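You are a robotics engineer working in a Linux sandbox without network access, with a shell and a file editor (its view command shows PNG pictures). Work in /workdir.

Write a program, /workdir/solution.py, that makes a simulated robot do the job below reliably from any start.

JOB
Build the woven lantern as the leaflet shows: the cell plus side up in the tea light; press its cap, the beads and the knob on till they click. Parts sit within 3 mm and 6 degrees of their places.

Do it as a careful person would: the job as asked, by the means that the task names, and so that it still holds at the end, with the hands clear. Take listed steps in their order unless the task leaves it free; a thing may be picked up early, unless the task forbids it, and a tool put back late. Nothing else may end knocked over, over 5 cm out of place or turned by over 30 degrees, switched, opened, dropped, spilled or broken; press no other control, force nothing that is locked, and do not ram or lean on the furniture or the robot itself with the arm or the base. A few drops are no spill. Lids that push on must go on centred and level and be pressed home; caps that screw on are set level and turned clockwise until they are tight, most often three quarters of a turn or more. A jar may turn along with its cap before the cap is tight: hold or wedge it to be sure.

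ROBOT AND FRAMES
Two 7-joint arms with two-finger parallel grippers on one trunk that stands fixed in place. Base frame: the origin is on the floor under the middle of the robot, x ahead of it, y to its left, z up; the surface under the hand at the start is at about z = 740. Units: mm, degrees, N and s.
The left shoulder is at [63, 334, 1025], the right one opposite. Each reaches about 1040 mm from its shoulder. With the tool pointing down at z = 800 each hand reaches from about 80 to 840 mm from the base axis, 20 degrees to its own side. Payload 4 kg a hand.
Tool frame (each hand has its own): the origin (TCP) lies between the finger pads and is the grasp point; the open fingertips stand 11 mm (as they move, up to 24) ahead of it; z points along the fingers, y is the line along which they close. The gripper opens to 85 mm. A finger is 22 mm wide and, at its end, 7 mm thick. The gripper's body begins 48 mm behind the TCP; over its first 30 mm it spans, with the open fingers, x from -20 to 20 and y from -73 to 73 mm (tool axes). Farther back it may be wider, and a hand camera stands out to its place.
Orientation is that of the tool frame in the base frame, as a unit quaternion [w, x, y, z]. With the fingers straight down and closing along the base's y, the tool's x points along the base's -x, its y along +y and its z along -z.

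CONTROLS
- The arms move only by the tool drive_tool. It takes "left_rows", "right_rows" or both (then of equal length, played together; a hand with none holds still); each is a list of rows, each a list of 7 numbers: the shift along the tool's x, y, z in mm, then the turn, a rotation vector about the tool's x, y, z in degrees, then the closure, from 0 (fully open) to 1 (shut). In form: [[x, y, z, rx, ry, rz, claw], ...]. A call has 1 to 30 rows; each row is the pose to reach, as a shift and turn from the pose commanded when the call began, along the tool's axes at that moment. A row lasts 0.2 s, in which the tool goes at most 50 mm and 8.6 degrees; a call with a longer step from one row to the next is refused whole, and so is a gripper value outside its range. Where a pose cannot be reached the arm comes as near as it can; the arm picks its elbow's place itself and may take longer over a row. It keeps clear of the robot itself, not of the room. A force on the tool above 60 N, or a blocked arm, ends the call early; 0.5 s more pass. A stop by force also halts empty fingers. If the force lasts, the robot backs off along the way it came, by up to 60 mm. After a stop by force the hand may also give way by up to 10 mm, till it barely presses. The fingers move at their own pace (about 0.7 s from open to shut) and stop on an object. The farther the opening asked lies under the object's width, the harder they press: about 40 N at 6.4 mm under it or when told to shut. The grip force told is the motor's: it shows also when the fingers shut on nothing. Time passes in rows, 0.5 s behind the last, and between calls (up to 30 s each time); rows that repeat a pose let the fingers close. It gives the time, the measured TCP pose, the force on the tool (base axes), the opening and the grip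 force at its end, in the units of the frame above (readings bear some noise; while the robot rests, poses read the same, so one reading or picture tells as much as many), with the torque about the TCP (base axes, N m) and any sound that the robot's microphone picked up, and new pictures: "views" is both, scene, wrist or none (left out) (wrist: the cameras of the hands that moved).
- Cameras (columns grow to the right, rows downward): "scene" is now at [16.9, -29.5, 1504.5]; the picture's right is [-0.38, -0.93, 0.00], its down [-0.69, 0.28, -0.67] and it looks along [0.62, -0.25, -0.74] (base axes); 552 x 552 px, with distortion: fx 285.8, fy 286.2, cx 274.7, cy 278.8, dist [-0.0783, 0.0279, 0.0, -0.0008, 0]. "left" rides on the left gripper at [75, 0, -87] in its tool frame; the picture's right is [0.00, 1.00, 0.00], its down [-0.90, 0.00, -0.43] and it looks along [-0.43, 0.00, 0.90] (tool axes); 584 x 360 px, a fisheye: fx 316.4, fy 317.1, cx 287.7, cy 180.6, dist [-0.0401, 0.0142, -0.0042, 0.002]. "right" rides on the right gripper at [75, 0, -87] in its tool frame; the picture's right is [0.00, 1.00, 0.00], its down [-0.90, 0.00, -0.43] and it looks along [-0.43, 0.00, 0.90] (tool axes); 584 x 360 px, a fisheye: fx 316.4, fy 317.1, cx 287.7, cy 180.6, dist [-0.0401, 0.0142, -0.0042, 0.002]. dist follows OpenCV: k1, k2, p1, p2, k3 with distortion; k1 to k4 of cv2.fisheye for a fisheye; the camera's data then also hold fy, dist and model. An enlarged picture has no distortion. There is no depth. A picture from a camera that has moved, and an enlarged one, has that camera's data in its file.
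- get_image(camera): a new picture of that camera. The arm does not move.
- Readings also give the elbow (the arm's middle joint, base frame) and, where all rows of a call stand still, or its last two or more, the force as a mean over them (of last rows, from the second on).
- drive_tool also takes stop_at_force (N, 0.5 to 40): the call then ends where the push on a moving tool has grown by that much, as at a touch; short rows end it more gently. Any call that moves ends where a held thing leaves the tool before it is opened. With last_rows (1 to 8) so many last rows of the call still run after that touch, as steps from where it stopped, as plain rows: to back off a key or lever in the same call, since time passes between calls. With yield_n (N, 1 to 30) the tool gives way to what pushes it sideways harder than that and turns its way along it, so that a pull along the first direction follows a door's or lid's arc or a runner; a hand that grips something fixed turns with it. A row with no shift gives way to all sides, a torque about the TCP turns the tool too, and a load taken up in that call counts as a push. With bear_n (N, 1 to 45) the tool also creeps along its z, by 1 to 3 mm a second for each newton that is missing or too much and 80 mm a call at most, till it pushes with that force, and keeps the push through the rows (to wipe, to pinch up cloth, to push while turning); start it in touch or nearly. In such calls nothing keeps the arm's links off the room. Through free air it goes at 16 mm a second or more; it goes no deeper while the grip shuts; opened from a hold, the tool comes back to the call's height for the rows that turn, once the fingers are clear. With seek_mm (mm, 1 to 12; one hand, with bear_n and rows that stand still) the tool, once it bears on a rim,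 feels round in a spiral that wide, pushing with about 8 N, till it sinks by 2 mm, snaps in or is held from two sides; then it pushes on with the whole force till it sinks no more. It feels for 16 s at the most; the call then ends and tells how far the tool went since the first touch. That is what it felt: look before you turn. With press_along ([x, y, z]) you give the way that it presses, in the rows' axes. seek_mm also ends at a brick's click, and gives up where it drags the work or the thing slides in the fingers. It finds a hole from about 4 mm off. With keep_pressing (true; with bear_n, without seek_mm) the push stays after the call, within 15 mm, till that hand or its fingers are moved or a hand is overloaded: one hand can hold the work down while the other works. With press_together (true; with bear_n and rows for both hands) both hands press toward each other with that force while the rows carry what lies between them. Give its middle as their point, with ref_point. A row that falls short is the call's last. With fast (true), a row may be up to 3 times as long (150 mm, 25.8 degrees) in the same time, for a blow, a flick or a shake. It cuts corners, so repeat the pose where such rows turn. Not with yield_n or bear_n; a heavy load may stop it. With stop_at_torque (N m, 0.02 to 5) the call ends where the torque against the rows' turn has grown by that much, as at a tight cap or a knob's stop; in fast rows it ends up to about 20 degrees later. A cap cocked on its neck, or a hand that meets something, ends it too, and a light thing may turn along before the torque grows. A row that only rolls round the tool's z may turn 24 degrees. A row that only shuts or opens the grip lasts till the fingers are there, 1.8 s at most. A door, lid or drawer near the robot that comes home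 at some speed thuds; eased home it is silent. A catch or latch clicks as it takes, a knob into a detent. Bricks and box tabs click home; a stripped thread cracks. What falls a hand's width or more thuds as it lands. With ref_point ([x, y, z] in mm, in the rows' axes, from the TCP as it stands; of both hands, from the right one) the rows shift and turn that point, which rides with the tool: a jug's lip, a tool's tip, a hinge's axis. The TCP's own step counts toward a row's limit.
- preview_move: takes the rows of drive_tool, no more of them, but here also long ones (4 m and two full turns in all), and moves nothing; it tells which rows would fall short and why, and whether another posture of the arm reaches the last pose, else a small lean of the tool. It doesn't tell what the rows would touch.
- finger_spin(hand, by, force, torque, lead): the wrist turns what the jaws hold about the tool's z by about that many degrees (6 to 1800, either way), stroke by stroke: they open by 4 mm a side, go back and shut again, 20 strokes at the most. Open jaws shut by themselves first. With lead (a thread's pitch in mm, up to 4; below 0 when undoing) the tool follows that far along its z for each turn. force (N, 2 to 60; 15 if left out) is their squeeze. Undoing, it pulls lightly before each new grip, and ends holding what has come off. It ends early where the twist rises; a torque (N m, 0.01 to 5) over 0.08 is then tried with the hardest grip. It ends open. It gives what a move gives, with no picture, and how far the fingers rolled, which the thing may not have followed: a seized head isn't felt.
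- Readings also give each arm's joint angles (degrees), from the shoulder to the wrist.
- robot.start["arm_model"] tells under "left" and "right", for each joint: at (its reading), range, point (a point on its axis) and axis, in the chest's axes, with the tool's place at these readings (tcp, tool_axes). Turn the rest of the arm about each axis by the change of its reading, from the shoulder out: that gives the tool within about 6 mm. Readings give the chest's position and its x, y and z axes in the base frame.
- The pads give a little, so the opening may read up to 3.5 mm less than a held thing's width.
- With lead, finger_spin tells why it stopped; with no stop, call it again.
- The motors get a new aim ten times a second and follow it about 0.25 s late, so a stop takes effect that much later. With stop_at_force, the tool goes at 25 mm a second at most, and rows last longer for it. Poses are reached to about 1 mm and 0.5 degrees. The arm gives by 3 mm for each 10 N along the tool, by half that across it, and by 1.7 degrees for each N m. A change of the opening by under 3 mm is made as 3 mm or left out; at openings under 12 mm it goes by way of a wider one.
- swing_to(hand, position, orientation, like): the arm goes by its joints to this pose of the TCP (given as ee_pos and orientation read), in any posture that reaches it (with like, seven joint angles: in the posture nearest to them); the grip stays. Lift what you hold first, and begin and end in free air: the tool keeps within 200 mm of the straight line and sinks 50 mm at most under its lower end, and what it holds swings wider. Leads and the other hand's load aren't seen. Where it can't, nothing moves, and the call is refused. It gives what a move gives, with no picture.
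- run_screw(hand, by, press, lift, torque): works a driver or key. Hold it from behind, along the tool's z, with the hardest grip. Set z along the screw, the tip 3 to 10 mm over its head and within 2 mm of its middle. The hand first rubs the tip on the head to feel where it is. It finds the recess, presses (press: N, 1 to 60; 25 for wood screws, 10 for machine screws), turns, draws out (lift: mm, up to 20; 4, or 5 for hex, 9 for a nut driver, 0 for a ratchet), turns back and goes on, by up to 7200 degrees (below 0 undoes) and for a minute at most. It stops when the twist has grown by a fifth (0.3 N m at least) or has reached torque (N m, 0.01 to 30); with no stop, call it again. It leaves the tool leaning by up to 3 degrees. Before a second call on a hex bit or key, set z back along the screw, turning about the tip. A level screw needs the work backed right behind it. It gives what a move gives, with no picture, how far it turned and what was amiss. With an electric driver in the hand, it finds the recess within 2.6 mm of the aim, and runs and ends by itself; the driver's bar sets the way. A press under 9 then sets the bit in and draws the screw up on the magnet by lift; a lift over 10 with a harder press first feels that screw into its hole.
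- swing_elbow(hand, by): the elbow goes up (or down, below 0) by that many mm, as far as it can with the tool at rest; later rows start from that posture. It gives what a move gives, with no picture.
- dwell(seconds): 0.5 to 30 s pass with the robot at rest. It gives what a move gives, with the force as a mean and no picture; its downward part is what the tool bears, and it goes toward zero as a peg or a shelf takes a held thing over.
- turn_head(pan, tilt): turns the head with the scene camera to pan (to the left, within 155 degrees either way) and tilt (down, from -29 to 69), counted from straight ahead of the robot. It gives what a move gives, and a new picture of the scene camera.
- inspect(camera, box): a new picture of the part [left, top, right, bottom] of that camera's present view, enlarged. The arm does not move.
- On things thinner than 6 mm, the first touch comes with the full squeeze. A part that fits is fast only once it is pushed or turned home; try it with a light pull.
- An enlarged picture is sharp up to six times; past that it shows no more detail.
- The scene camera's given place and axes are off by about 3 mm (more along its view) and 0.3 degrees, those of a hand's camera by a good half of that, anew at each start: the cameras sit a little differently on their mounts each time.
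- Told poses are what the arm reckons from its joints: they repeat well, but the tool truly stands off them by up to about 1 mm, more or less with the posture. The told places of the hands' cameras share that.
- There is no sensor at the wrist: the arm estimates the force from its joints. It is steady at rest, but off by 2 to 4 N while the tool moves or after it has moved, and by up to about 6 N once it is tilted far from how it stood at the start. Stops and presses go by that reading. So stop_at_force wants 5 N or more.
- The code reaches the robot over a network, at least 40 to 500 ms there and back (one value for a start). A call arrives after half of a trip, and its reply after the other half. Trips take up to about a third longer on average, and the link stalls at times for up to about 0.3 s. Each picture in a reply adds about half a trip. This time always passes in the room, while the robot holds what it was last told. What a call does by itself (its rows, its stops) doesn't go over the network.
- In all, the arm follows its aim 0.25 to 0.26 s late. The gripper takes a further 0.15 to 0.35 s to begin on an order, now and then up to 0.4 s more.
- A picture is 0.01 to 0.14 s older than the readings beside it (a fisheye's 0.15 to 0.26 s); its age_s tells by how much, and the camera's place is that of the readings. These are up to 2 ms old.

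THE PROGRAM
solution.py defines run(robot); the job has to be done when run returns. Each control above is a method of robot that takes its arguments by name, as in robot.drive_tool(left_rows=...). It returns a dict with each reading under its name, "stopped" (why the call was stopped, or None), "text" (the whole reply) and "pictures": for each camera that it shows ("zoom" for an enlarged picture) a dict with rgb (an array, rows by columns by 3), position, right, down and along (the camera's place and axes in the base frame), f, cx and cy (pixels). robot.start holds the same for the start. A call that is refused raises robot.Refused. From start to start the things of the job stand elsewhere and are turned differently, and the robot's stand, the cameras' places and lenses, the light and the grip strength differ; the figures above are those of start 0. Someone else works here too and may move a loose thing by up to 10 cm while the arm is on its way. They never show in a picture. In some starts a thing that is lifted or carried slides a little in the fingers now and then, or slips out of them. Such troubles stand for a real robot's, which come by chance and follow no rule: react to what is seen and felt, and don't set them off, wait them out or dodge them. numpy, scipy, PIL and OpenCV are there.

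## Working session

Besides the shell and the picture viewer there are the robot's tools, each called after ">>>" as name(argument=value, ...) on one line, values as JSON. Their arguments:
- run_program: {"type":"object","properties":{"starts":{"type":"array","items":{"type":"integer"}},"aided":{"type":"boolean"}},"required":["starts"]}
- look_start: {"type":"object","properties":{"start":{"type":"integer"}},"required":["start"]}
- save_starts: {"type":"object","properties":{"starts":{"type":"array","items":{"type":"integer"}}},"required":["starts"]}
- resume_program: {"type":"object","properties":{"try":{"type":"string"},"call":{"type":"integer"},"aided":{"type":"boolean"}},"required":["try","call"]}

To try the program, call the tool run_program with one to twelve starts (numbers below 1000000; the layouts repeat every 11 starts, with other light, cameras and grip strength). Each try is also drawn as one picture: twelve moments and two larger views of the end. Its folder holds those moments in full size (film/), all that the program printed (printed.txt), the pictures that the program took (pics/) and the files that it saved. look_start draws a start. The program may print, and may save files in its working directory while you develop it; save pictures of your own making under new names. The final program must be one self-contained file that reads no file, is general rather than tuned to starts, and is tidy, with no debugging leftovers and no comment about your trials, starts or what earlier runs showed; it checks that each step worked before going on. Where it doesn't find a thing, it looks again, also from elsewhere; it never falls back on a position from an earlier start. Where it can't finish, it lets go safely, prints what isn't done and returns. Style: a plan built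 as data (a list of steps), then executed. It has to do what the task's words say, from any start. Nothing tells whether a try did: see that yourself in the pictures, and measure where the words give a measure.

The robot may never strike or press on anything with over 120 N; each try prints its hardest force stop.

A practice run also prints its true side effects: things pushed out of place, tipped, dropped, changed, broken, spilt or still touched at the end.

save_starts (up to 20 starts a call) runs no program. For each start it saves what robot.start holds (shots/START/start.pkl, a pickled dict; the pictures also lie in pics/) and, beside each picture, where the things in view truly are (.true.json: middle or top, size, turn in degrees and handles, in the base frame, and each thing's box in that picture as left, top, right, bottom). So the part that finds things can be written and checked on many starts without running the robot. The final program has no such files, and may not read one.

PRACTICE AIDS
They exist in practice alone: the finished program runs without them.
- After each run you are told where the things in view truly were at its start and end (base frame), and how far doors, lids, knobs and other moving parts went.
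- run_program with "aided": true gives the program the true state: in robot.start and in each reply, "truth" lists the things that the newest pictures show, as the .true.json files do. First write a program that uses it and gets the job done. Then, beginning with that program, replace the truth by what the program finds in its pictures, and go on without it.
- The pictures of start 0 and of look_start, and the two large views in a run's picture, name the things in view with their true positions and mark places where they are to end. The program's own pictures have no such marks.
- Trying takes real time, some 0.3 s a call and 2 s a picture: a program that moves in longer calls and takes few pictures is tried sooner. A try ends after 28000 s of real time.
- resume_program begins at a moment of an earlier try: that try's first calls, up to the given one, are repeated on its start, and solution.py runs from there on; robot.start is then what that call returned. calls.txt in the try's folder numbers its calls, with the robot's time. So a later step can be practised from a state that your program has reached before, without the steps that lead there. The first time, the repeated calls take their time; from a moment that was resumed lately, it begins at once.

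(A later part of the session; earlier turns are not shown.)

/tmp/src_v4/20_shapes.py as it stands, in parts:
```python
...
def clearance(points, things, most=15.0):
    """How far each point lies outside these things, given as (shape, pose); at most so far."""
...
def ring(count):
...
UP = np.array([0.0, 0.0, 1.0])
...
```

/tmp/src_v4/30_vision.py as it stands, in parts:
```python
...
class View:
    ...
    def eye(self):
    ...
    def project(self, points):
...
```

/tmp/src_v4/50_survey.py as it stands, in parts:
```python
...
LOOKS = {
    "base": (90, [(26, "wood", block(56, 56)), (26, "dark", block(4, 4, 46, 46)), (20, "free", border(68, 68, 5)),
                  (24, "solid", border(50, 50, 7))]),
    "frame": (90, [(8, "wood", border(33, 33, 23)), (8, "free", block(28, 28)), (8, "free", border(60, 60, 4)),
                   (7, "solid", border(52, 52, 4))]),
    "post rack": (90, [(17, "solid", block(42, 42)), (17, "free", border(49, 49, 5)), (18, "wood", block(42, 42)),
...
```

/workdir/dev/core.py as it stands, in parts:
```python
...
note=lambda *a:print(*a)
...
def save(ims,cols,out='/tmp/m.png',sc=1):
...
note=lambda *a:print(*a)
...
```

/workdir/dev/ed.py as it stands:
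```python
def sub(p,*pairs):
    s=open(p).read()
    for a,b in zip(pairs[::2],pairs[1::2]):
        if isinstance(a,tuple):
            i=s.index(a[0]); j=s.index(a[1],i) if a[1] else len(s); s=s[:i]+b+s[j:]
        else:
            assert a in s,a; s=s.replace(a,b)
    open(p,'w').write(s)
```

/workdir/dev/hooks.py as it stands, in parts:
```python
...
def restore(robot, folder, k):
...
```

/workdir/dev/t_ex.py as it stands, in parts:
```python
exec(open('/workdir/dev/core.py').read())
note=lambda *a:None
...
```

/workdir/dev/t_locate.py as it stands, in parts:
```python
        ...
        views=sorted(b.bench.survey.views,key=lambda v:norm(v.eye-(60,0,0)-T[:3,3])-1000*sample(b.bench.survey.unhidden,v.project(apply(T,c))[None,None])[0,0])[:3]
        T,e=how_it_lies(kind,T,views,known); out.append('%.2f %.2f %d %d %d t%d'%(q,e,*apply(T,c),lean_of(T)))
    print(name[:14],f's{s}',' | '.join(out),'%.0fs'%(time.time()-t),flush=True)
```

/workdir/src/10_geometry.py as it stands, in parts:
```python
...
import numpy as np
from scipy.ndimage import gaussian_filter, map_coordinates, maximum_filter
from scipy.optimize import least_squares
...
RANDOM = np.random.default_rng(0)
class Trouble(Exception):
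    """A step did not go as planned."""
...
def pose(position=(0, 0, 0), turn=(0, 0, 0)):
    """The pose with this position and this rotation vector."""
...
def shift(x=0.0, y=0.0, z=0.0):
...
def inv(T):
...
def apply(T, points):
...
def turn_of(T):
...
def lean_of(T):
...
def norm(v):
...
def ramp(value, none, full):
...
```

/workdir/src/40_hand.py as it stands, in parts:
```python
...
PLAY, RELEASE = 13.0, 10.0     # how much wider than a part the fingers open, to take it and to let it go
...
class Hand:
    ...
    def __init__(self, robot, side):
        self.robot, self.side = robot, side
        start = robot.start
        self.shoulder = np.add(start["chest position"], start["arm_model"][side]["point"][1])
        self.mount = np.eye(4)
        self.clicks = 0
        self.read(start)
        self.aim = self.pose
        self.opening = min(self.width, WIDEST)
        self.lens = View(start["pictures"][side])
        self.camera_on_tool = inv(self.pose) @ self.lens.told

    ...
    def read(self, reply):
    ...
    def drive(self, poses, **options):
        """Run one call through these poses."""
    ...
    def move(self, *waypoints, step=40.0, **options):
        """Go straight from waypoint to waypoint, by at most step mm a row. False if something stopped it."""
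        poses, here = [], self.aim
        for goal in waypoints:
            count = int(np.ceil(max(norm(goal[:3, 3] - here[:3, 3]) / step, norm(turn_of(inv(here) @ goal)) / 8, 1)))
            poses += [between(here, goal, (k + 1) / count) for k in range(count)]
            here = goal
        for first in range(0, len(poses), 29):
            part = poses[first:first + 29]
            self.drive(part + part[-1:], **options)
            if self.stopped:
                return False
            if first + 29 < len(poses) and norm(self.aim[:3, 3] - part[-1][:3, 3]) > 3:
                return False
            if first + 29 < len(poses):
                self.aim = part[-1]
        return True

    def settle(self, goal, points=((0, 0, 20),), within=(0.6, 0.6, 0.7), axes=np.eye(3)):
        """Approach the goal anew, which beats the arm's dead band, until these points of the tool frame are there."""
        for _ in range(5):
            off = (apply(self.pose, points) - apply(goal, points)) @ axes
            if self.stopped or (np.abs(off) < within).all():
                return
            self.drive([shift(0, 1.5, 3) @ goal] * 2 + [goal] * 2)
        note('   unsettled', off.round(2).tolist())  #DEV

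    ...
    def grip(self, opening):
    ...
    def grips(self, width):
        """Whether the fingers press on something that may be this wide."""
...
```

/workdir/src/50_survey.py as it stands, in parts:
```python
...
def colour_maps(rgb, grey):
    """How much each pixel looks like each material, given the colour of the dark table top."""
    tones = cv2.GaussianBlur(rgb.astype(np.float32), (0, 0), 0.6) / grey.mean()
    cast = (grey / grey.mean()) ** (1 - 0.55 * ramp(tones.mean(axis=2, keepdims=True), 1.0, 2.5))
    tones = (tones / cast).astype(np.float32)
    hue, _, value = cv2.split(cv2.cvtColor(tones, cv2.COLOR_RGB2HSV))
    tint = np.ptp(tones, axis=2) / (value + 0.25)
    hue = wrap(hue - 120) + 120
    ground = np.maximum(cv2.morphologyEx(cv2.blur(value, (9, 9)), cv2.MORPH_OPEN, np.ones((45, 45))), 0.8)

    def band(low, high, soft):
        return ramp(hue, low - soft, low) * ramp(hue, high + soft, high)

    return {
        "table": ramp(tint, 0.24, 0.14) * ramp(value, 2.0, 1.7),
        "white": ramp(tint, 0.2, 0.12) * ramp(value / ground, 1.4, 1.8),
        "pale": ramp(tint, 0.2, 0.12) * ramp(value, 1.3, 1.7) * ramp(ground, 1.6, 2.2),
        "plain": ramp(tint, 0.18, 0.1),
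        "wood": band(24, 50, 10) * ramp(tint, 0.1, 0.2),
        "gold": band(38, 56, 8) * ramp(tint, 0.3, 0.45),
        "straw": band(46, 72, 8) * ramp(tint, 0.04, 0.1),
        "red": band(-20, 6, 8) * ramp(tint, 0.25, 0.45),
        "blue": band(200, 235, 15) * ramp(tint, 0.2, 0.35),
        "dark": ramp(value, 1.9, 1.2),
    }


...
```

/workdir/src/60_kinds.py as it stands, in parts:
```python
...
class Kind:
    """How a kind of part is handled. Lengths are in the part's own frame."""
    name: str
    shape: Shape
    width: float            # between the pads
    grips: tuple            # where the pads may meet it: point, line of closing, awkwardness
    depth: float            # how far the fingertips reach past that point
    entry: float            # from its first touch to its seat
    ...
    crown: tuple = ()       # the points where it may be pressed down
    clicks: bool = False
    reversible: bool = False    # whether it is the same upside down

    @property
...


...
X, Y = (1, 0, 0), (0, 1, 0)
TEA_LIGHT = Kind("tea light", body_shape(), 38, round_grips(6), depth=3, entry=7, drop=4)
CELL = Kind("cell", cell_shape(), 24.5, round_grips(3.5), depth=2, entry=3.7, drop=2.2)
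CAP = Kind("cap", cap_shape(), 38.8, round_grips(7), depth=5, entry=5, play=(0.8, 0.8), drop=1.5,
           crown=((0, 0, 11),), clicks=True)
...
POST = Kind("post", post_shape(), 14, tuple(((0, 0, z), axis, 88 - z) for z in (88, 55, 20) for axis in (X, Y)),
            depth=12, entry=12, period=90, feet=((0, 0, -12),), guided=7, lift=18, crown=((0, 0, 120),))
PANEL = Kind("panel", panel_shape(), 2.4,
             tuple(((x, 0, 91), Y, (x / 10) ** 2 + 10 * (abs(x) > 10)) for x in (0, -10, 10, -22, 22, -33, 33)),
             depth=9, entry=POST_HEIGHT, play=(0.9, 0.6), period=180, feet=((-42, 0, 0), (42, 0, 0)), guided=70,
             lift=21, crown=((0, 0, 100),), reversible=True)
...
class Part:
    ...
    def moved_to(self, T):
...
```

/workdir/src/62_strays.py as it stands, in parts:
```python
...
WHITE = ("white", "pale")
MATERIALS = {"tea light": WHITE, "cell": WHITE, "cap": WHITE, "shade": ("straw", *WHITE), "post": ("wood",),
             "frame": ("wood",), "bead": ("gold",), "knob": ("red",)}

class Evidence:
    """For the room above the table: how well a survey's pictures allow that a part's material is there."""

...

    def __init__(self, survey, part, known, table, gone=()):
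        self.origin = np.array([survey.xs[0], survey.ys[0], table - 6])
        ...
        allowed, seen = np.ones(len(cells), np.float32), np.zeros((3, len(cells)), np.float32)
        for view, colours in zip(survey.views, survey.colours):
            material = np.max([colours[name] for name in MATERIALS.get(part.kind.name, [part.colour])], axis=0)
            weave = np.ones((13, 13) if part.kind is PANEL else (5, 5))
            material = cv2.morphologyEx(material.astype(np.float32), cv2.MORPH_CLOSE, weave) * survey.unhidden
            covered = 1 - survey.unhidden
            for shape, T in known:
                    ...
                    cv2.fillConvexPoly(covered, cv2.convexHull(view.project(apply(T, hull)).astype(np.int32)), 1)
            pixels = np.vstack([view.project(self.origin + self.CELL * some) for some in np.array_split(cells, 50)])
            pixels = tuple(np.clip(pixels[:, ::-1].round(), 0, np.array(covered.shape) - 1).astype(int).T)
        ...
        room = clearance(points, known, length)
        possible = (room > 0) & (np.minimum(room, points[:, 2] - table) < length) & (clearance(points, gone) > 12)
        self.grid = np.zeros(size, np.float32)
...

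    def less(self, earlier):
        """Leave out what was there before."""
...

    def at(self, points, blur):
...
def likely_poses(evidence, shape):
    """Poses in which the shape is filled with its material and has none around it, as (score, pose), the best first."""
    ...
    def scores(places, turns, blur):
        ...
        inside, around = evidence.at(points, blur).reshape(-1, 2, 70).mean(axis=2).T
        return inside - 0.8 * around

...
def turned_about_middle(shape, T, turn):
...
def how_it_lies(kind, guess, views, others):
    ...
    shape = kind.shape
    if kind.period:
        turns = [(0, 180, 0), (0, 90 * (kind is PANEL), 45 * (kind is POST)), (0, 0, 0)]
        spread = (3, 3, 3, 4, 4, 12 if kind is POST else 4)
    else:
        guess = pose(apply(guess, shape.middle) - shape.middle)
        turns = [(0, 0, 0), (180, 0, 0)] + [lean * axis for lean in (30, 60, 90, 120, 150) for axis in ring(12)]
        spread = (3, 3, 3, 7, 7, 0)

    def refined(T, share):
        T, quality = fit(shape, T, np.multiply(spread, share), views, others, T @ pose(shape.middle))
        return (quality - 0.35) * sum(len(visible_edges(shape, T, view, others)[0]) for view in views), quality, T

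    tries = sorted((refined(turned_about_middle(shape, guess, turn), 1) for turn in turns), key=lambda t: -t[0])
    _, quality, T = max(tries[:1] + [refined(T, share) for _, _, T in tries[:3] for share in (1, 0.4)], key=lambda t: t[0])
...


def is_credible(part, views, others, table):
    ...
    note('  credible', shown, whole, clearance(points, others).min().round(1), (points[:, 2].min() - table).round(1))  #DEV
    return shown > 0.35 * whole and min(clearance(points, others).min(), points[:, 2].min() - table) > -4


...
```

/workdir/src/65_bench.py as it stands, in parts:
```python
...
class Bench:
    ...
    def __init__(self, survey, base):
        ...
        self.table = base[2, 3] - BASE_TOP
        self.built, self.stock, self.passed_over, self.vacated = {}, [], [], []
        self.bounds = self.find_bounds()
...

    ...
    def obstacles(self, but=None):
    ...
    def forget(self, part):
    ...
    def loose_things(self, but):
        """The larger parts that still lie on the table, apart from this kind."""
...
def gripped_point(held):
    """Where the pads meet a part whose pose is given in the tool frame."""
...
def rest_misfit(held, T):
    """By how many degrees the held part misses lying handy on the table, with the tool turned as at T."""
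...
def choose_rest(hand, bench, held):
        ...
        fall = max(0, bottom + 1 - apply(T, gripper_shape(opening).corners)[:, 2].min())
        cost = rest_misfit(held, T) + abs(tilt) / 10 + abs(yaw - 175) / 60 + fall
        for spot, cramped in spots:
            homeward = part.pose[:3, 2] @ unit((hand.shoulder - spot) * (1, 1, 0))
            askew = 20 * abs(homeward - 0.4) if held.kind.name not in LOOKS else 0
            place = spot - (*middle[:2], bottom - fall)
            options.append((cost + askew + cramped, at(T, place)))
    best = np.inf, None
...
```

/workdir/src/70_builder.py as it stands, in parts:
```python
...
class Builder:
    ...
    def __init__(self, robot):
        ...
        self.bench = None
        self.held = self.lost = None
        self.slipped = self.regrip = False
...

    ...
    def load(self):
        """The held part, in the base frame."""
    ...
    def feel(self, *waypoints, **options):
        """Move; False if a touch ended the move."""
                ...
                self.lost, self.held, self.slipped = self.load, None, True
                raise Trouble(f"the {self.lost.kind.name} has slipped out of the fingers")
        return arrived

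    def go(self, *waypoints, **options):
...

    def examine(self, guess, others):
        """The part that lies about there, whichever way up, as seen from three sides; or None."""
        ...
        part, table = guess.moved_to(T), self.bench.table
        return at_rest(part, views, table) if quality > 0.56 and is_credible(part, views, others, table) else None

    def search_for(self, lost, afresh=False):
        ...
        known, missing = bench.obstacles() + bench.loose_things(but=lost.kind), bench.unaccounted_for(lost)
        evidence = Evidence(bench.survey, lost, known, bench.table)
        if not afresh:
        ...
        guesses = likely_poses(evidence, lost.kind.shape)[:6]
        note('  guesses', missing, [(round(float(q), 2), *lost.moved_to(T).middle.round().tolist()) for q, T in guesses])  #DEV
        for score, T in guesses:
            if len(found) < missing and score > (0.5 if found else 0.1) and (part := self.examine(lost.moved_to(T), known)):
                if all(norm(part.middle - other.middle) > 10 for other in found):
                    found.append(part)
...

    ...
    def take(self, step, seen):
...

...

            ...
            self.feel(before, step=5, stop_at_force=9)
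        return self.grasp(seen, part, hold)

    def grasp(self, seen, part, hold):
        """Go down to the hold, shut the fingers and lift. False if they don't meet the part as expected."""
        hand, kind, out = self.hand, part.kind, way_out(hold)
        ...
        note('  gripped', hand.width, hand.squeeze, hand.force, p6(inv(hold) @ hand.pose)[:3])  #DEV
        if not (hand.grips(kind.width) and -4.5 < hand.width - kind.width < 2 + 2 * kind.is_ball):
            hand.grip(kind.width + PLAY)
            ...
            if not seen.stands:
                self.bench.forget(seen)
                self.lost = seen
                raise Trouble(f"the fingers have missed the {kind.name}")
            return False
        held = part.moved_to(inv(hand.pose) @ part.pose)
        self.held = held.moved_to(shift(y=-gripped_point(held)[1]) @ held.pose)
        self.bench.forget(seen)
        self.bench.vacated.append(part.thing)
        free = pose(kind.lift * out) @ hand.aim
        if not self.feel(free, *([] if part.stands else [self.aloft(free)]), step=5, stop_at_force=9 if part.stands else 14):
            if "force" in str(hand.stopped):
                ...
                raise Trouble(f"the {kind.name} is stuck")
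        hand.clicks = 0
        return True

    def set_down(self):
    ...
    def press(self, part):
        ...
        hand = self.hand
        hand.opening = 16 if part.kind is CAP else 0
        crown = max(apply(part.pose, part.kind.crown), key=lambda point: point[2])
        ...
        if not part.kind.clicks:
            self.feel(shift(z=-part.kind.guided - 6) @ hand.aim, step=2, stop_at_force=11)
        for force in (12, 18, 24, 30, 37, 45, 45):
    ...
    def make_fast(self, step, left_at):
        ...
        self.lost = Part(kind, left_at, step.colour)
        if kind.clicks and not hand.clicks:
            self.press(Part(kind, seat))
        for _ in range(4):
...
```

```bash
cd /workdir && cat > /tmp/e7.py <<'EOF'
exec(open('/workdir/dev/ed.py').read())
sub('src/10_geometry.py',', maximum_filter','')
sub('src/62_strays.py',
'class Evidence:', '''def changes(view, earlier, vacated):
    """How much each pixel differs from an earlier picture from that place, or shows where a part was taken from."""
    ahead = apply(view.camera, 400 * UP)
    slide = np.column_stack([np.eye(2), view.project(ahead) - earlier.project(ahead)])
    now, then = (np.log(cv2.GaussianBlur(rgb.astype(np.float32), (0, 0), 0.8) + 25)
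                 for rgb in (view.rgb, cv2.warpAffine(earlier.rgb, slide, earlier.rgb.shape[1::-1])))
    then += np.median(now - then, axis=(0, 1))
    gap = np.max([np.maximum(a - cv2.dilate(b, None), cv2.erode(b, None) - a) for a, b in ((now, then), (then, now))],
                 axis=(0, 3))
    changed = cv2.morphologyEx(cv2.dilate(ramp(gap, 0.05, 0.13), None), cv2.MORPH_CLOSE, np.ones((11, 11)))
    return np.maximum(changed, silhouettes(view, vacated))


def silhouettes(view, things):
    mask = np.zeros(view.rgb.shape[:2], np.float32)
    for shape, T in things:
        for hull in shape.hulls:
            cv2.fillConvexPoly(mask, cv2.convexHull(view.project(apply(T, hull)).astype(np.int32)), 1)
    return mask


class Evidence:''',
'part, known, table, gone=()):', 'part, known, table, changed):',
'for view, colours in zip(survey.views, survey.colours):', 'for view, colours, new in zip(survey.views, survey.colours, changed):',
('            covered = 1 - survey.unhidden', '            pixels = np.vstack'), '            covered = np.maximum(1 - survey.unhidden, silhouettes(view, known))\n',
'weave) * survey.unhidden', 'weave) * survey.unhidden * new',
' & (clearance(points, gone) > 12)', '',
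('    def less(', '    def at('), '',
'"cell": WHITE', '"cell": ("grey", *WHITE)',
('    if kind.period:\n        turns', '    def refined('), '''    if kind.period:
        starts = [turned_about_middle(shape, guess, (0, 180 * (k % 2), 0)) for k in range(36)]
        starts = [turned_about_middle(shape, T, k // 2 * np.array([0, 90 * (kind is PANEL), 25 * (kind is POST)]))
                  for k, T in enumerate(starts)]
        starts = [pose(RANDOM.normal(0, k / 5, 3)) @ turned_about_middle(shape, T, RANDOM.normal(0, k / 4, 3))
                  for k, T in enumerate(starts)]
        spread = (3, 3, 3, 4, 4, 12 if kind is POST else 4)
    else:
        turns = [(0, 0, 0), (180, 0, 0)] + [lean * axis for lean in (30, 60, 90, 120, 150) for axis in ring(12)]
        starts = [pose(apply(guess, shape.middle), turn) @ pose(-shape.middle) for turn in turns]
        spread = (3, 3, 3, 7, 7, 0)

''',
'refined(turned_about_middle(shape, guess, turn), 1) for turn in turns', 'refined(T, 1) for T in starts')
sub('src/50_survey.py', '''        "plain": ramp(tint, 0.18, 0.1),
''', '''        "plain": ramp(tint, 0.18, 0.1),
        "grey": 0.7 * ramp(tint, 0.2, 0.12),
''')
sub('src/60_kinds.py', '    clicks: bool = False\n', '    push: float = 11.0      # how hard, unless it clicks\n    clicks: bool = False\n',
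'depth=3, entry=7, drop=4)', 'depth=3, entry=7, drop=4, crown=((0, 0, 14),), push=25)',
'entry=3.7, drop=2.2)', 'entry=3.7, drop=2.2, crown=((0, 0, 5),), push=35)')
sub('src/40_hand.py',
('        for first in range(0, len(poses), 29):', '    def settle('), '''        while poses:
            rows, poses = poses[:29], poses[29:]
            self.drive(rows + rows[-1:], **options)
            gaps = [norm(T[:3, 3] - self.aim[:3, 3]) + norm(turn_of(inv(T) @ self.aim)) for T in rows]
            if self.stopped or (poses and gaps[-1] > 4):
                self.remaining = rows[int(np.argmin(gaps)):] + poses
                return False
            if poses:
                self.aim = rows[-1]
        return True

''', '        self.clicks = 0\n', '        self.clicks, self.remaining = 0, []\n')
sub('src/70_builder.py',
('        evidence = Evidence(', '        note(\'  guesses'), '''        changed = [1 if afresh else changes(view, earlier, bench.vacated)
                   for view, earlier in zip(bench.survey.views, bench.first_survey.views)]
        guesses = likely_poses(Evidence(bench.survey, lost, known, bench.table, changed), lost.kind.shape)[:6]
''',
'''has slipped out of the fingers")
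        return arrived''', '''has slipped out of the fingers")
        return self.feel(*self.hand.remaining, **options) if alarm else arrived''',
'def examine(self, guess, others):', 'def examine(self, guess, others, least):',
'quality > 0.56', 'quality > least',
'''            if len(found) < missing and score > (0.5 if found else 0.1) and (part := self.examine(lost.moved_to(T), known)):
                if all(''', '''            if len(found) < missing and score > (0.5 if found else 0.1):
                part = self.examine(lost.moved_to(T), known, (0.56 if lost.kind.period else 0.68) - score / 4)
                if part and all(''',
('        if not (hand.grips(kind.width) and -4.5', '        free = pose('), '''        self.bench.forget(seen)
        self.bench.vacated.append(part.thing)
        if not (hand.grips(kind.width) and -4.5 < hand.width - kind.width < 2 + 2 * kind.is_ball):
            self.lost = seen
            hand.grip(kind.width + PLAY)
            self.go(pose(25 * out) @ hand.aim, step=5)
            raise Trouble(f"the fingers have missed the {kind.name}")
        held = part.moved_to(inv(hand.pose) @ part.pose)
        self.held = held.moved_to(shift(y=-gripped_point(held)[1]) @ held.pose)
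''',
'''        hand.clicks = 0
        return True
''', '''        hand.clicks = 0
''',
'        return self.grasp(seen, part, hold)\n', '        self.grasp(seen, part, hold)\n        return True\n',
" False if they don't meet the part as expected.", '',
'16 if part.kind is CAP else 0', '16 if part.kind in (CAP, TEA_LIGHT) else 0',
'self.feel(shift(z=-part.kind.guided - 6) @ hand.aim, step=2, stop_at_force=11)', 'self.feel(shift(z=-3 - part.kind.guided - part.kind.push / 3) @ hand.aim, step=2, stop_at_force=part.kind.push)',
'        if kind.clicks and not hand.clicks:\n            self.press', '        if kind is CELL or (kind.clicks and not hand.clicks):\n            self.press')
sub('src/62_strays.py', '''    return shown > 0.35 * whole and min(clearance(points, others).min(), points[:, 2].min() - table) > -4
''', '''    slots_in = part.kind.name not in LOOKS
    return shown > 0.35 * whole and points[:, 2].min() > table - 4 and (slots_in or clearance(points, others).min() > -4)
''')
EOF
python3 /tmp/e7.py; cat > dev/t_ev.py <<'EOF'
exec(open('/workdir/dev/core.py').read())
ims=[]
for f in sys.argv[1:]:
    F,n=os.path.split(f); n=n[4:-4]; b=restore(None,F,'lost'+n)
    t=time.time(); lost=b.lost; bench=b.bench; first=restore(None,F,'ck0')
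    bench.stock=[p for p in bench.stock if any(norm(p.pose[:3,3]-q.pose[:3,3])<.01 for q in first.bench.stock)]
    known=bench.obstacles()+bench.loose_things(but=lost.kind)
    ch=[changes(v,e,bench.vacated) for v,e in zip(bench.survey.views,bench.first_survey.views)]
    G=[(q,lost.moved_to(T)) for q,T in likely_poses(Evidence(bench.survey,lost,known,bench.table,ch),lost.kind.shape)]
    ims+=[bench.survey.views[3].rgb,np.dstack([(255*ch[3]).astype('u1')]*3)]
    print(F[-2:],n,lost.kind.name,[(x['centre'],x['tilt']) for x in json.load(open(F+f'/true{n}.json'))][:2],' | '.join('%.2f %d %d %d t%d'%(q,*g.middle,lean_of(g.pose)) for q,g in G[:4]),'%.0f'%(time.time()-t),flush=True)
save(ims[:4],2,sc=.8)
EOF
timeout 570 python3 dev/t_ev.py runs/030_start0/lost{329,219,77}.pkl runs/030_start2/lost{326,139}.pkl runs/030_start6/lost410.pkl runs/030_start5/lost{259,389}.pkl runs/030_start4/lost247.pkl
```

```text
t0 329 post [([786.0, -329.0, 755.0], 90)] 0.61 785 -322 753 t83 | 0.45 580 -478 813 t9 | 0.43 783 -302 799 t9 | 0.42 797 -373 752 t88 12
t0 219 post [] 0.95 644 -309 796 t178 | 0.75 643 -315 842 t8 | 0.67 646 -308 757 t174 | 0.54 639 -368 865 t6 12
t0 77 tea light [([575.0, -291.0, 747.0], 0)] 0.90 576 -289 750 t45 12
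t2 326 post [([724.0, -214.0, 765.0], 72)] 0.62 716 -274 775 t157 | 0.61 725 -233 786 t38 | 0.46 734 -216 834 t18 | 0.46 717 -222 743 t99 11
t2 139 cell [([502.0, -185.0, 742.0], 0)] 0.67 502 -184 743 t12 | 0.42 500 -184 766 t171 | 0.39 622 -416 778 t4 | 0.38 465 -152 742 t1 12
t6 410 post [] 0.50 769 -203 821 t164 | 0.46 577 -481 802 t6 | 0.42 744 -185 767 t92 | 0.40 629 -454 773 t90 12
t5 259 shade [([518.0, -320.0, 768.0], 90)] 0.57 517 -322 768 t88 | 0.37 514 -299 803 t118 11
t5 389 post [([615.0, -211.0, 747.0], 90)] 0.93 621 -212 747 t89 | 0.72 577 -213 747 t90 | 0.61 671 -211 747 t87 | 0.48 693 -184 869 t165 12
t4 247 cap [([316.0, -345.0, 751.0], 132)] 0.75 320 -346 755 t117 | 0.34 627 -414 791 t34 11
```

View /tmp/m.png

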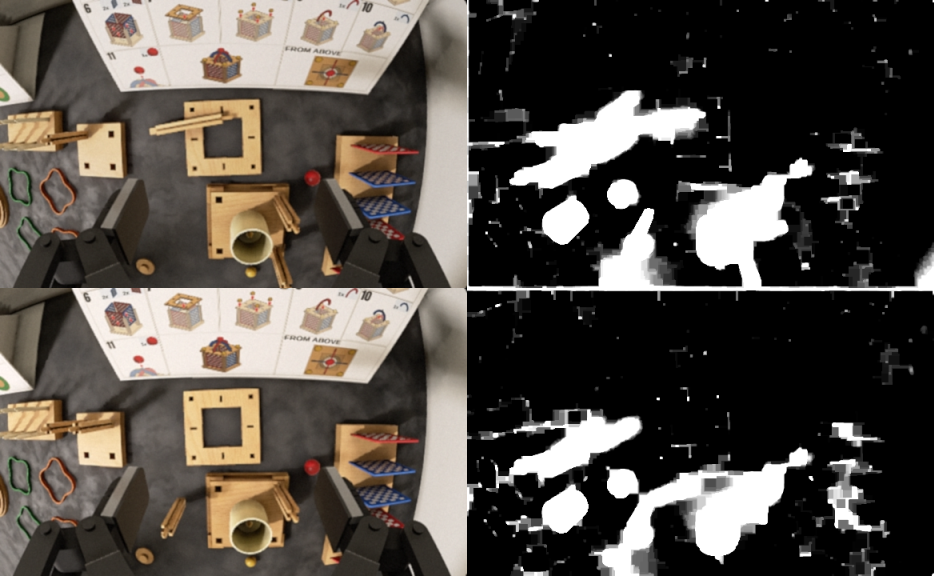

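```bash
cd /workdir && cat > /tmp/e8.py <<'EOF'
exec(open('/workdir/dev/ed.py').read())
sub('src/62_strays.py', 'def changes(view, earlier, vacated):', 'def changes(view, earlier):', ', or shows where a part was taken from', '',
'''    changed = cv2.morphologyEx(cv2.dilate(ramp(gap, 0.05, 0.13), None), cv2.MORPH_CLOSE, np.ones((11, 11)))
    return np.maximum(changed, silhouettes(view, vacated))
''', '''    return cv2.morphologyEx(cv2.dilate(ramp(gap, 0.05, 0.13), None), cv2.MORPH_CLOSE, np.ones((11, 11)))
''')
sub('src/65_bench.py', ', self.vacated = {}, [], [], []', ' = {}, [], []')
sub('src/70_builder.py', ', bench.vacated)', ')', 'self.bench.vacated.append(part.thing)', 'self.origin = part.pose',
'self.held = self.lost = None', 'self.held = self.lost = self.origin = None',
'lost.kind.shape)[:6]\n', '''lost.kind.shape)[:6]
        guesses = sorted(guesses + [(0.55, self.origin)] * bool(self.lost), key=lambda guess: -guess[0])
''')
sub('src/65_bench.py', '''        cost = rest_misfit(held, T) + abs(tilt) / 10 + abs(yaw - 175) / 60 + fall
''', '''        cost = rest_misfit(held, T) + abs(tilt) / 10 + abs(yaw - 175) / 60 + fall
        lies = lean_of(part.pose) > 55
''', '''            askew = 20 * abs(homeward - 0.4) if held.kind.name not in LOOKS else 0
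''', '', 'cost + askew + cramped', 'cost + 20 * lies * abs(homeward - 0.1) + cramped')
sub('dev/t_ev.py', ',bench.vacated', '')
EOF
python3 /tmp/e8.py; timeout 570 python3 dev/t_ex.py runs/030_start0/ex{282,291}.pkl runs/030_start2/ex{280,289,298,307,316}.pkl runs/030_start6/ex364.pkl runs/030_start4/ex237.pkl
```

```text
t0 ex282 post [ 788.4 -327.4  769.6] lean 125 q 0.36 vis 1.00 gap 4.0 -13.7  17s
t0 ex291 post [ 780.  -291.9  751.1] lean 80 q 0.33 vis 1.00 gap 0.0 -6.3  17s
t2 ex280 post [ 725.3 -232.2  787.9] lean 155 q 0.30 vis 1.00 gap 15.0 -17.2  16s
t2 ex289 post [ 738.1 -208.2  846.1] lean 158 q 0.28 vis 1.00 gap 14.3 39.5  17s
t2 ex298 post [ 723.3 -218.3  762.9] lean 72 q 0.62 vis 0.93 gap 0.2 -0.3  17s
t2 ex307 post [ 712.9 -273.1  783.6] lean 155 q 0.20 vis 1.00 gap 15.0 -21.9  16s
t2 ex316 post [ 712.2 -274.9  749.9] lean 115 q 0.25 vis 1.00 gap 11.7 -22.4  16s
t6 ex364 post [ 771.2 -195.2  806.7] lean 0 q 0.64 vis 0.85 gap -8.4 5.8  16s
t4 ex237 cap [ 322.6 -345.2  756.8] lean 132 q 0.53 vis 1.00 gap 15.0 -0.7  20s
```

```bash
cd /workdir && cat > /tmp/e9.py <<'EOF'
exec(open('/workdir/dev/ed.py').read())
sub('src/62_strays.py', 'return inside - 0.8 * around', 'return inside - 0.8 * around - 2 * np.mean(points[:, :70, 2] < evidence.origin[2] + 3, axis=1)')
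EOF
python3 /tmp/e9.py; cat >> dev/hooks.py <<'EOF'
_run0 = globals().get('run')
def run(robot):
    import traceback
    try: _run0(robot)
    except Exception as e: note('CRASH', traceback.format_exc()); print('CRASH', repr(e))
EOF
sed -i "s/^DROPS = .*/DROPS = {'cell': .3, 'post': .15, 'frame': .6, 'bead': .45, 'knob': .9}/" dev/x_slip.py;  dev/build.sh dev/hooks.py dev/x_slip.py; python3 dev/undef.py solution.py | grep -v unused
```

```text
(no output)
```

>>> run_program(starts=[8,9,10,11,12,13], aided=true)

```text
start 8: the program ran to its end; ended at 1856 s after 629 calls; force stops 0; side effects: none; picture: runs/031_start8/film.png
truly, at the start (base frame, mm): tea light body middle [722.0, -306.0, 747.0], turned -11.0 degrees; coin cell middle [520.0, -277.0, 756.0], turned -90.0 degrees; paper shade middle [604.0, -234.0, 775.0], turned -80.0 degrees; grooved post middle [718.0, -190.0, 812.0], turned -90.0 degrees; grooved post middle [772.0, -190.0, 812.0], turned -90.0 degrees; grooved post middle [718.0, -244.0, 812.0], turned -90.0 degrees; grooved post middle [772.0, -244.0, 812.0], turned -90.0 degrees; red woven panel middle [617.0, -677.0, 795.0], turned -90.0 degrees; blue woven panel middle [663.0, -677.0, 795.0], turned -90.0 degrees; red woven panel middle [755.0, -677.0, 795.0], turned -90.0 degrees; blue woven panel middle [709.0, -677.0, 795.0], turned -90.0 degrees; top frame middle [777.0, -449.0, 744.0], turned -92.0 degrees; red card arch middle [525.0, -677.0, 774.0], turned -90.0 degrees; blue card arch middle [571.0, -677.0, 778.0], turned -90.0 degrees; flame cap middle [513.0, -361.0, 755.0], turned -149.0 degrees; gold bead middle [408.0, -323.0, 749.0], turned -42.0 degrees
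truly, at the end (base frame, mm): tea light body middle [625.0, -467.0, 773.0], turned 45.0 degrees; coin cell middle [665.0, -305.0, 752.0], turned -170.0 degrees; paper shade middle [604.0, -234.0, 775.0], turned -80.0 degrees; grooved post middle [718.0, -190.0, 812.0], turned -90.0 degrees; grooved post middle [772.0, -190.0, 812.0], turned -90.0 degrees; grooved post middle [718.0, -244.0, 812.0], turned -90.0 degrees; grooved post middle [772.0, -244.0, 812.0], turned -90.0 degrees; red woven panel middle [617.0, -677.0, 795.0], turned -90.0 degrees; blue woven panel middle [663.0, -677.0, 795.0], turned -90.0 degrees; red woven panel middle [755.0, -677.0, 795.0], turned -90.0 degrees; blue woven panel middle [709.0, -677.0, 795.0], turned -90.0 degrees; top frame middle [777.0, -449.0, 744.0], turned -92.0 degrees; red card arch middle [525.0, -677.0, 774.0], turned -90.0 degrees; blue card arch middle [571.0, -677.0, 778.0], turned -90.0 degrees; flame cap middle [513.0, -361.0, 755.0], turned -149.0 degrees; gold bead middle [408.0, -323.0, 749.0], turned -42.0 degrees
cell: the cell has slipped out of the fingers
cell: the fingers have missed the cell
cell: the fingers have missed the cell
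cell: the fingers have missed the cell
cell: the fingers have missed the cell
cell: the fingers have missed the cell
cell: the fingers have missed the cell
cell: the fingers have missed the cell
Stopped: the cell could not be fitted

start 9: the program ran to its end; ended at 1828 s after 845 calls; force stops 0; side effects: none; picture: runs/031_start9/film.png
truly, at the start (base frame, mm): tea light body middle [445.0, -526.0, 747.0], turned 82.0 degrees; coin cell middle [520.0, -227.0, 756.0], turned -90.0 degrees; paper shade middle [765.0, -318.0, 775.0], turned 152.0 degrees; grooved post middle [718.0, -140.0, 812.0], turned -90.0 degrees; grooved post middle [772.0, -140.0, 812.0], turned -90.0 degrees; grooved post middle [718.0, -194.0, 812.0], turned -90.0 degrees; grooved post middle [772.0, -194.0, 812.0], turned -90.0 degrees; red woven panel middle [617.0, -627.0, 795.0], turned -90.0 degrees; blue woven panel middle [663.0, -627.0, 795.0], turned -90.0 degrees; red woven panel middle [755.0, -627.0, 795.0], turned -90.0 degrees; blue woven panel middle [709.0, -627.0, 795.0], turned -90.0 degrees; top frame middle [759.0, -455.0, 744.0], turned -169.0 degrees; red card arch middle [525.0, -627.0, 774.0], turned -90.0 degrees; blue card arch middle [571.0, -627.0, 778.0], turned -90.0 degrees; flame cap middle [546.0, -172.0, 755.0], turned 160.0 degrees; gold bead middle [512.0, -451.0, 749.0], turned 72.0 degrees
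truly, at the end (base frame, mm): tea light body middle [625.0, -416.0, 773.0], turned 79.0 degrees; coin cell middle [626.0, -416.0, 778.0], turned -91.0 degrees; paper shade middle [625.0, -416.0, 801.0], turned -163.0 degrees; grooved post middle [579.0, -463.0, 820.0], turned -1.0 degrees; grooved post middle [580.0, -371.0, 820.0], turned 180.0 degrees; grooved post middle [671.0, -463.0, 820.0], turned -90.0 degrees; grooved post middle [672.0, -371.0, 820.0], turned -90.0 degrees; red woven panel middle [671.0, -417.0, 816.0], turned -91.0 degrees; blue woven panel middle [625.0, -462.0, 816.0], turned 0.0 degrees; red woven panel middle [580.0, -417.0, 816.0], turned -90.0 degrees; blue woven panel middle [626.0, -370.0, 816.0], turned 0.0 degrees; top frame middle [625.0, -417.0, 872.0], turned 180.0 degrees; red card arch middle [525.0, -627.0, 774.0], turned -90.0 degrees; blue card arch middle [571.0, -627.0, 778.0], turned -90.0 degrees; flame cap middle [625.0, -416.0, 791.0], turned 160.0 degrees; gold bead middle [791.0, -241.0, 749.0], turned 115.0 degrees
near right post: the post has slipped out of the fingers
bead on the far right post: the bead has slipped out of the fingers
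Stopped: the bead on the far right post could not be fitted

start 10: the program ran to its end; ended at 2365 s after 1095 calls; force stops 0; side effects: none; picture: runs/031_start10/film.png
truly, at the start (base frame, mm): tea light body middle [401.0, -251.0, 747.0], turned 68.0 degrees; coin cell middle [520.0, -227.0, 756.0], turned -90.0 degrees; paper shade middle [765.0, -317.0, 775.0], turned 21.0 degrees; grooved post middle [718.0, -141.0, 812.0], turned -90.0 degrees; grooved post middle [772.0, -141.0, 812.0], turned -90.0 degrees; grooved post middle [718.0, -195.0, 812.0], turned -90.0 degrees; grooved post middle [772.0, -195.0, 812.0], turned -90.0 degrees; red woven panel middle [616.0, -627.0, 795.0], turned -90.0 degrees; blue woven panel middle [662.0, -628.0, 795.0], turned -90.0 degrees; red woven panel middle [754.0, -627.0, 795.0], turned -90.0 degrees; blue woven panel middle [708.0, -627.0, 795.0], turned -90.0 degrees; top frame middle [768.0, -448.0, 744.0], turned -91.0 degrees; red card arch middle [525.0, -627.0, 774.0], turned -90.0 degrees; blue card arch middle [571.0, -627.0, 778.0], turned -90.0 degrees; flame cap middle [514.0, -283.0, 755.0], turned -108.0 degrees; gold bead middle [593.0, -219.0, 749.0], turned 159.0 degrees
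truly, at the end (base frame, mm): tea light body middle [625.0, -417.0, 773.0], turned 71.0 degrees; coin cell middle [625.0, -416.0, 778.0], turned -28.0 degrees; paper shade middle [626.0, -418.0, 801.0], turned -9.0 degrees; grooved post middle [579.0, -463.0, 820.0], turned -90.0 degrees; grooved post middle [579.0, -371.0, 820.0], turned -180.0 degrees; grooved post middle [671.0, -464.0, 820.0], turned -91.0 degrees; grooved post middle [671.0, -371.0, 820.0], turned -90.0 degrees; red woven panel middle [671.0, -417.0, 816.0], turned -90.0 degrees; blue woven panel middle [625.0, -463.0, 816.0], turned 0.0 degrees; red woven panel middle [579.0, -417.0, 816.0], turned -90.0 degrees; blue woven panel middle [625.0, -371.0, 816.0], turned 0.0 degrees; top frame middle [625.0, -417.0, 872.0], turned -90.0 degrees; red card arch middle [525.0, -627.0, 774.0], turned -90.0 degrees; blue card arch middle [571.0, -627.0, 778.0], turned -90.0 degrees; flame cap middle [625.0, -417.0, 790.0], turned -138.0 degrees; gold bead middle [671.0, -464.0, 885.0], turned 158.0 degrees
frame: the frame has slipped out of the fingers
bead on the near right post: the bead has slipped out of the fingers
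bead on the near right post: the bead doesn't go into its seat
bead on the near left post: the bead doesn't go into its seat
Stopped: the bead on the near left post could not be fitted

start 11: the program ran to its end; ended at 2376 s after 1053 calls; force stops 0; side effects: none; picture: runs/031_start11/film.png
truly, at the start (base frame, mm): tea light body middle [575.0, -280.0, 747.0], turned -9.0 degrees; coin cell middle [520.0, -227.0, 756.0], turned -90.0 degrees; paper shade middle [625.0, -165.0, 775.0], turned -63.0 degrees; grooved post middle [718.0, -141.0, 812.0], turned -90.0 degrees; grooved post middle [772.0, -141.0, 812.0], turned -90.0 degrees; grooved post middle [718.0, -195.0, 812.0], turned -90.0 degrees; grooved post middle [772.0, -195.0, 812.0], turned -90.0 degrees; red woven panel middle [616.0, -627.0, 795.0], turned -90.0 degrees; blue woven panel middle [662.0, -628.0, 795.0], turned -90.0 degrees; red woven panel middle [754.0, -627.0, 795.0], turned -90.0 degrees; blue woven panel middle [708.0, -627.0, 795.0], turned -90.0 degrees; top frame middle [764.0, -377.0, 744.0], turned 2.0 degrees; red card arch middle [525.0, -627.0, 774.0], turned -90.0 degrees; blue card arch middle [571.0, -627.0, 778.0], turned -90.0 degrees; flame cap middle [669.0, -259.0, 755.0], turned -49.0 degrees; gold bead middle [463.0, -469.0, 749.0], turned -97.0 degrees
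truly, at the end (base frame, mm): tea light body middle [626.0, -418.0, 773.0], turned 53.0 degrees; coin cell middle [626.0, -418.0, 778.0], turned 14.0 degrees; paper shade middle [625.0, -418.0, 801.0], turned -63.0 degrees; grooved post middle [580.0, -464.0, 820.0], turned -90.0 degrees; grooved post middle [580.0, -372.0, 820.0], turned 180.0 degrees; grooved post middle [672.0, -464.0, 820.0], turned 90.0 degrees; grooved post middle [672.0, -372.0, 820.0], turned -90.0 degrees; red woven panel middle [672.0, -419.0, 816.0], turned -90.0 degrees; blue woven panel middle [626.0, -464.0, 816.0], turned 0.0 degrees; red woven panel middle [580.0, -419.0, 816.0], turned -90.0 degrees; blue woven panel middle [626.0, -372.0, 816.0], turned 0.0 degrees; top frame middle [626.0, -418.0, 872.0], turned 0.0 degrees; red card arch middle [525.0, -627.0, 774.0], turned -90.0 degrees; blue card arch middle [571.0, -627.0, 778.0], turned -90.0 degrees; flame cap middle [626.0, -418.0, 791.0], turned -49.0 degrees; gold bead middle [791.0, -247.0, 749.0], turned 44.0 degrees
cell: the cell has slipped out of the fingers
far right post: the post has slipped out of the fingers
frame: the frame has slipped out of the fingers
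bead on the far left post: the bead has slipped out of the fingers
Stopped: the bead on the far left post could not be fitted

start 12: the program ran to its end; ended at 1327 s after 661 calls; force stops 0; side effects: ln bead1 on the floor; picture: runs/031_start12/film.png
truly, at the start (base frame, mm): tea light body middle [383.0, -488.0, 747.0], turned 124.0 degrees; coin cell middle [520.0, -277.0, 756.0], turned -90.0 degrees; paper shade middle [638.0, -217.0, 775.0], turned 109.0 degrees; grooved post middle [718.0, -190.0, 812.0], turned -90.0 degrees; grooved post middle [772.0, -190.0, 812.0], turned -90.0 degrees; grooved post middle [718.0, -244.0, 812.0], turned -90.0 degrees; grooved post middle [772.0, -244.0, 812.0], turned -90.0 degrees; red woven panel middle [617.0, -677.0, 795.0], turned -90.0 degrees; blue woven panel middle [663.0, -677.0, 795.0], turned -90.0 degrees; red woven panel middle [755.0, -677.0, 795.0], turned -90.0 degrees; blue woven panel middle [709.0, -677.0, 795.0], turned -90.0 degrees; top frame middle [772.0, -465.0, 744.0], turned -87.0 degrees; red card arch middle [525.0, -677.0, 774.0], turned -90.0 degrees; blue card arch middle [571.0, -677.0, 778.0], turned -90.0 degrees; flame cap middle [458.0, -296.0, 755.0], turned 105.0 degrees; gold bead middle [603.0, -325.0, 749.0], turned -35.0 degrees
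truly, at the end (base frame, mm): tea light body middle [625.0, -467.0, 773.0], turned 136.0 degrees; coin cell middle [626.0, -467.0, 778.0], turned -90.0 degrees; paper shade middle [626.0, -468.0, 801.0], turned 154.0 degrees; grooved post middle [580.0, -514.0, 820.0], turned -90.0 degrees; grooved post middle [580.0, -422.0, 820.0], turned -90.0 degrees; grooved post middle [672.0, -514.0, 820.0], turned -90.0 degrees; grooved post middle [672.0, -422.0, 820.0], turned -90.0 degrees; red woven panel middle [672.0, -469.0, 816.0], turned -90.0 degrees; blue woven panel middle [627.0, -514.0, 816.0], turned 0.0 degrees; red woven panel middle [580.0, -468.0, 816.0], turned -90.0 degrees; blue woven panel middle [627.0, -422.0, 816.0], turned 0.0 degrees; top frame middle [626.0, -468.0, 872.0], turned -90.0 degrees; red card arch middle [525.0, -677.0, 774.0], turned -90.0 degrees; blue card arch middle [571.0, -677.0, 778.0], turned -90.0 degrees; flame cap middle [625.0, -467.0, 790.0], turned 102.0 degrees; gold bead middle [672.0, -514.0, 885.0], turned -35.0 degrees
frame: the frame has slipped out of the fingers
bead on the near right post: the bead has slipped out of the fingers
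Stopped: no bead was found that can be picked up

start 13: the program ran to its end; ended at 1076 s after 629 calls; force stops 0; side effects: none; picture: runs/031_start13/film.png
truly, at the start (base frame, mm): tea light body middle [484.0, -157.0, 747.0], turned 40.0 degrees; coin cell middle [520.0, -227.0, 756.0], turned -90.0 degrees; paper shade middle [426.0, -375.0, 775.0], turned 24.0 degrees; grooved post middle [718.0, -141.0, 812.0], turned -90.0 degrees; grooved post middle [772.0, -141.0, 812.0], turned -90.0 degrees; grooved post middle [718.0, -195.0, 812.0], turned -90.0 degrees; grooved post middle [772.0, -195.0, 812.0], turned -90.0 degrees; red woven panel middle [616.0, -627.0, 795.0], turned -90.0 degrees; blue woven panel middle [662.0, -628.0, 795.0], turned -90.0 degrees; red woven panel middle [754.0, -627.0, 795.0], turned -90.0 degrees; blue woven panel middle [708.0, -627.0, 795.0], turned -90.0 degrees; top frame middle [777.0, -398.0, 744.0], turned -87.0 degrees; red card arch middle [525.0, -627.0, 774.0], turned -90.0 degrees; blue card arch middle [571.0, -627.0, 778.0], turned -90.0 degrees; flame cap middle [642.0, -211.0, 755.0], turned 73.0 degrees; gold bead middle [466.0, -277.0, 749.0], turned -25.0 degrees
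truly, at the end (base frame, mm): tea light body middle [626.0, -417.0, 773.0], turned 43.0 degrees; coin cell middle [627.0, -417.0, 778.0], turned 75.0 degrees; paper shade middle [626.0, -418.0, 801.0], turned 24.0 degrees; grooved post middle [579.0, -464.0, 820.0], turned -90.0 degrees; grooved post middle [580.0, -372.0, 820.0], turned -180.0 degrees; grooved post middle [671.0, -464.0, 820.0], turned -90.0 degrees; grooved post middle [672.0, -372.0, 820.0], turned -90.0 degrees; red woven panel middle [672.0, -418.0, 816.0], turned -90.0 degrees; blue woven panel middle [626.0, -464.0, 816.0], turned 0.0 degrees; red woven panel middle [580.0, -418.0, 816.0], turned -90.0 degrees; blue woven panel middle [626.0, -372.0, 816.0], turned 0.0 degrees; top frame middle [625.0, -418.0, 872.0], turned -90.0 degrees; red card arch middle [625.0, -418.0, 898.0], turned 0.0 degrees; blue card arch middle [625.0, -418.0, 903.0], turned 90.0 degrees; flame cap middle [626.0, -417.0, 790.0], turned 103.0 degrees; gold bead middle [671.0, -464.0, 885.0], turned -24.0 degrees
cell: the cell has slipped out of the fingers
frame: the frame has slipped out of the fingers
```

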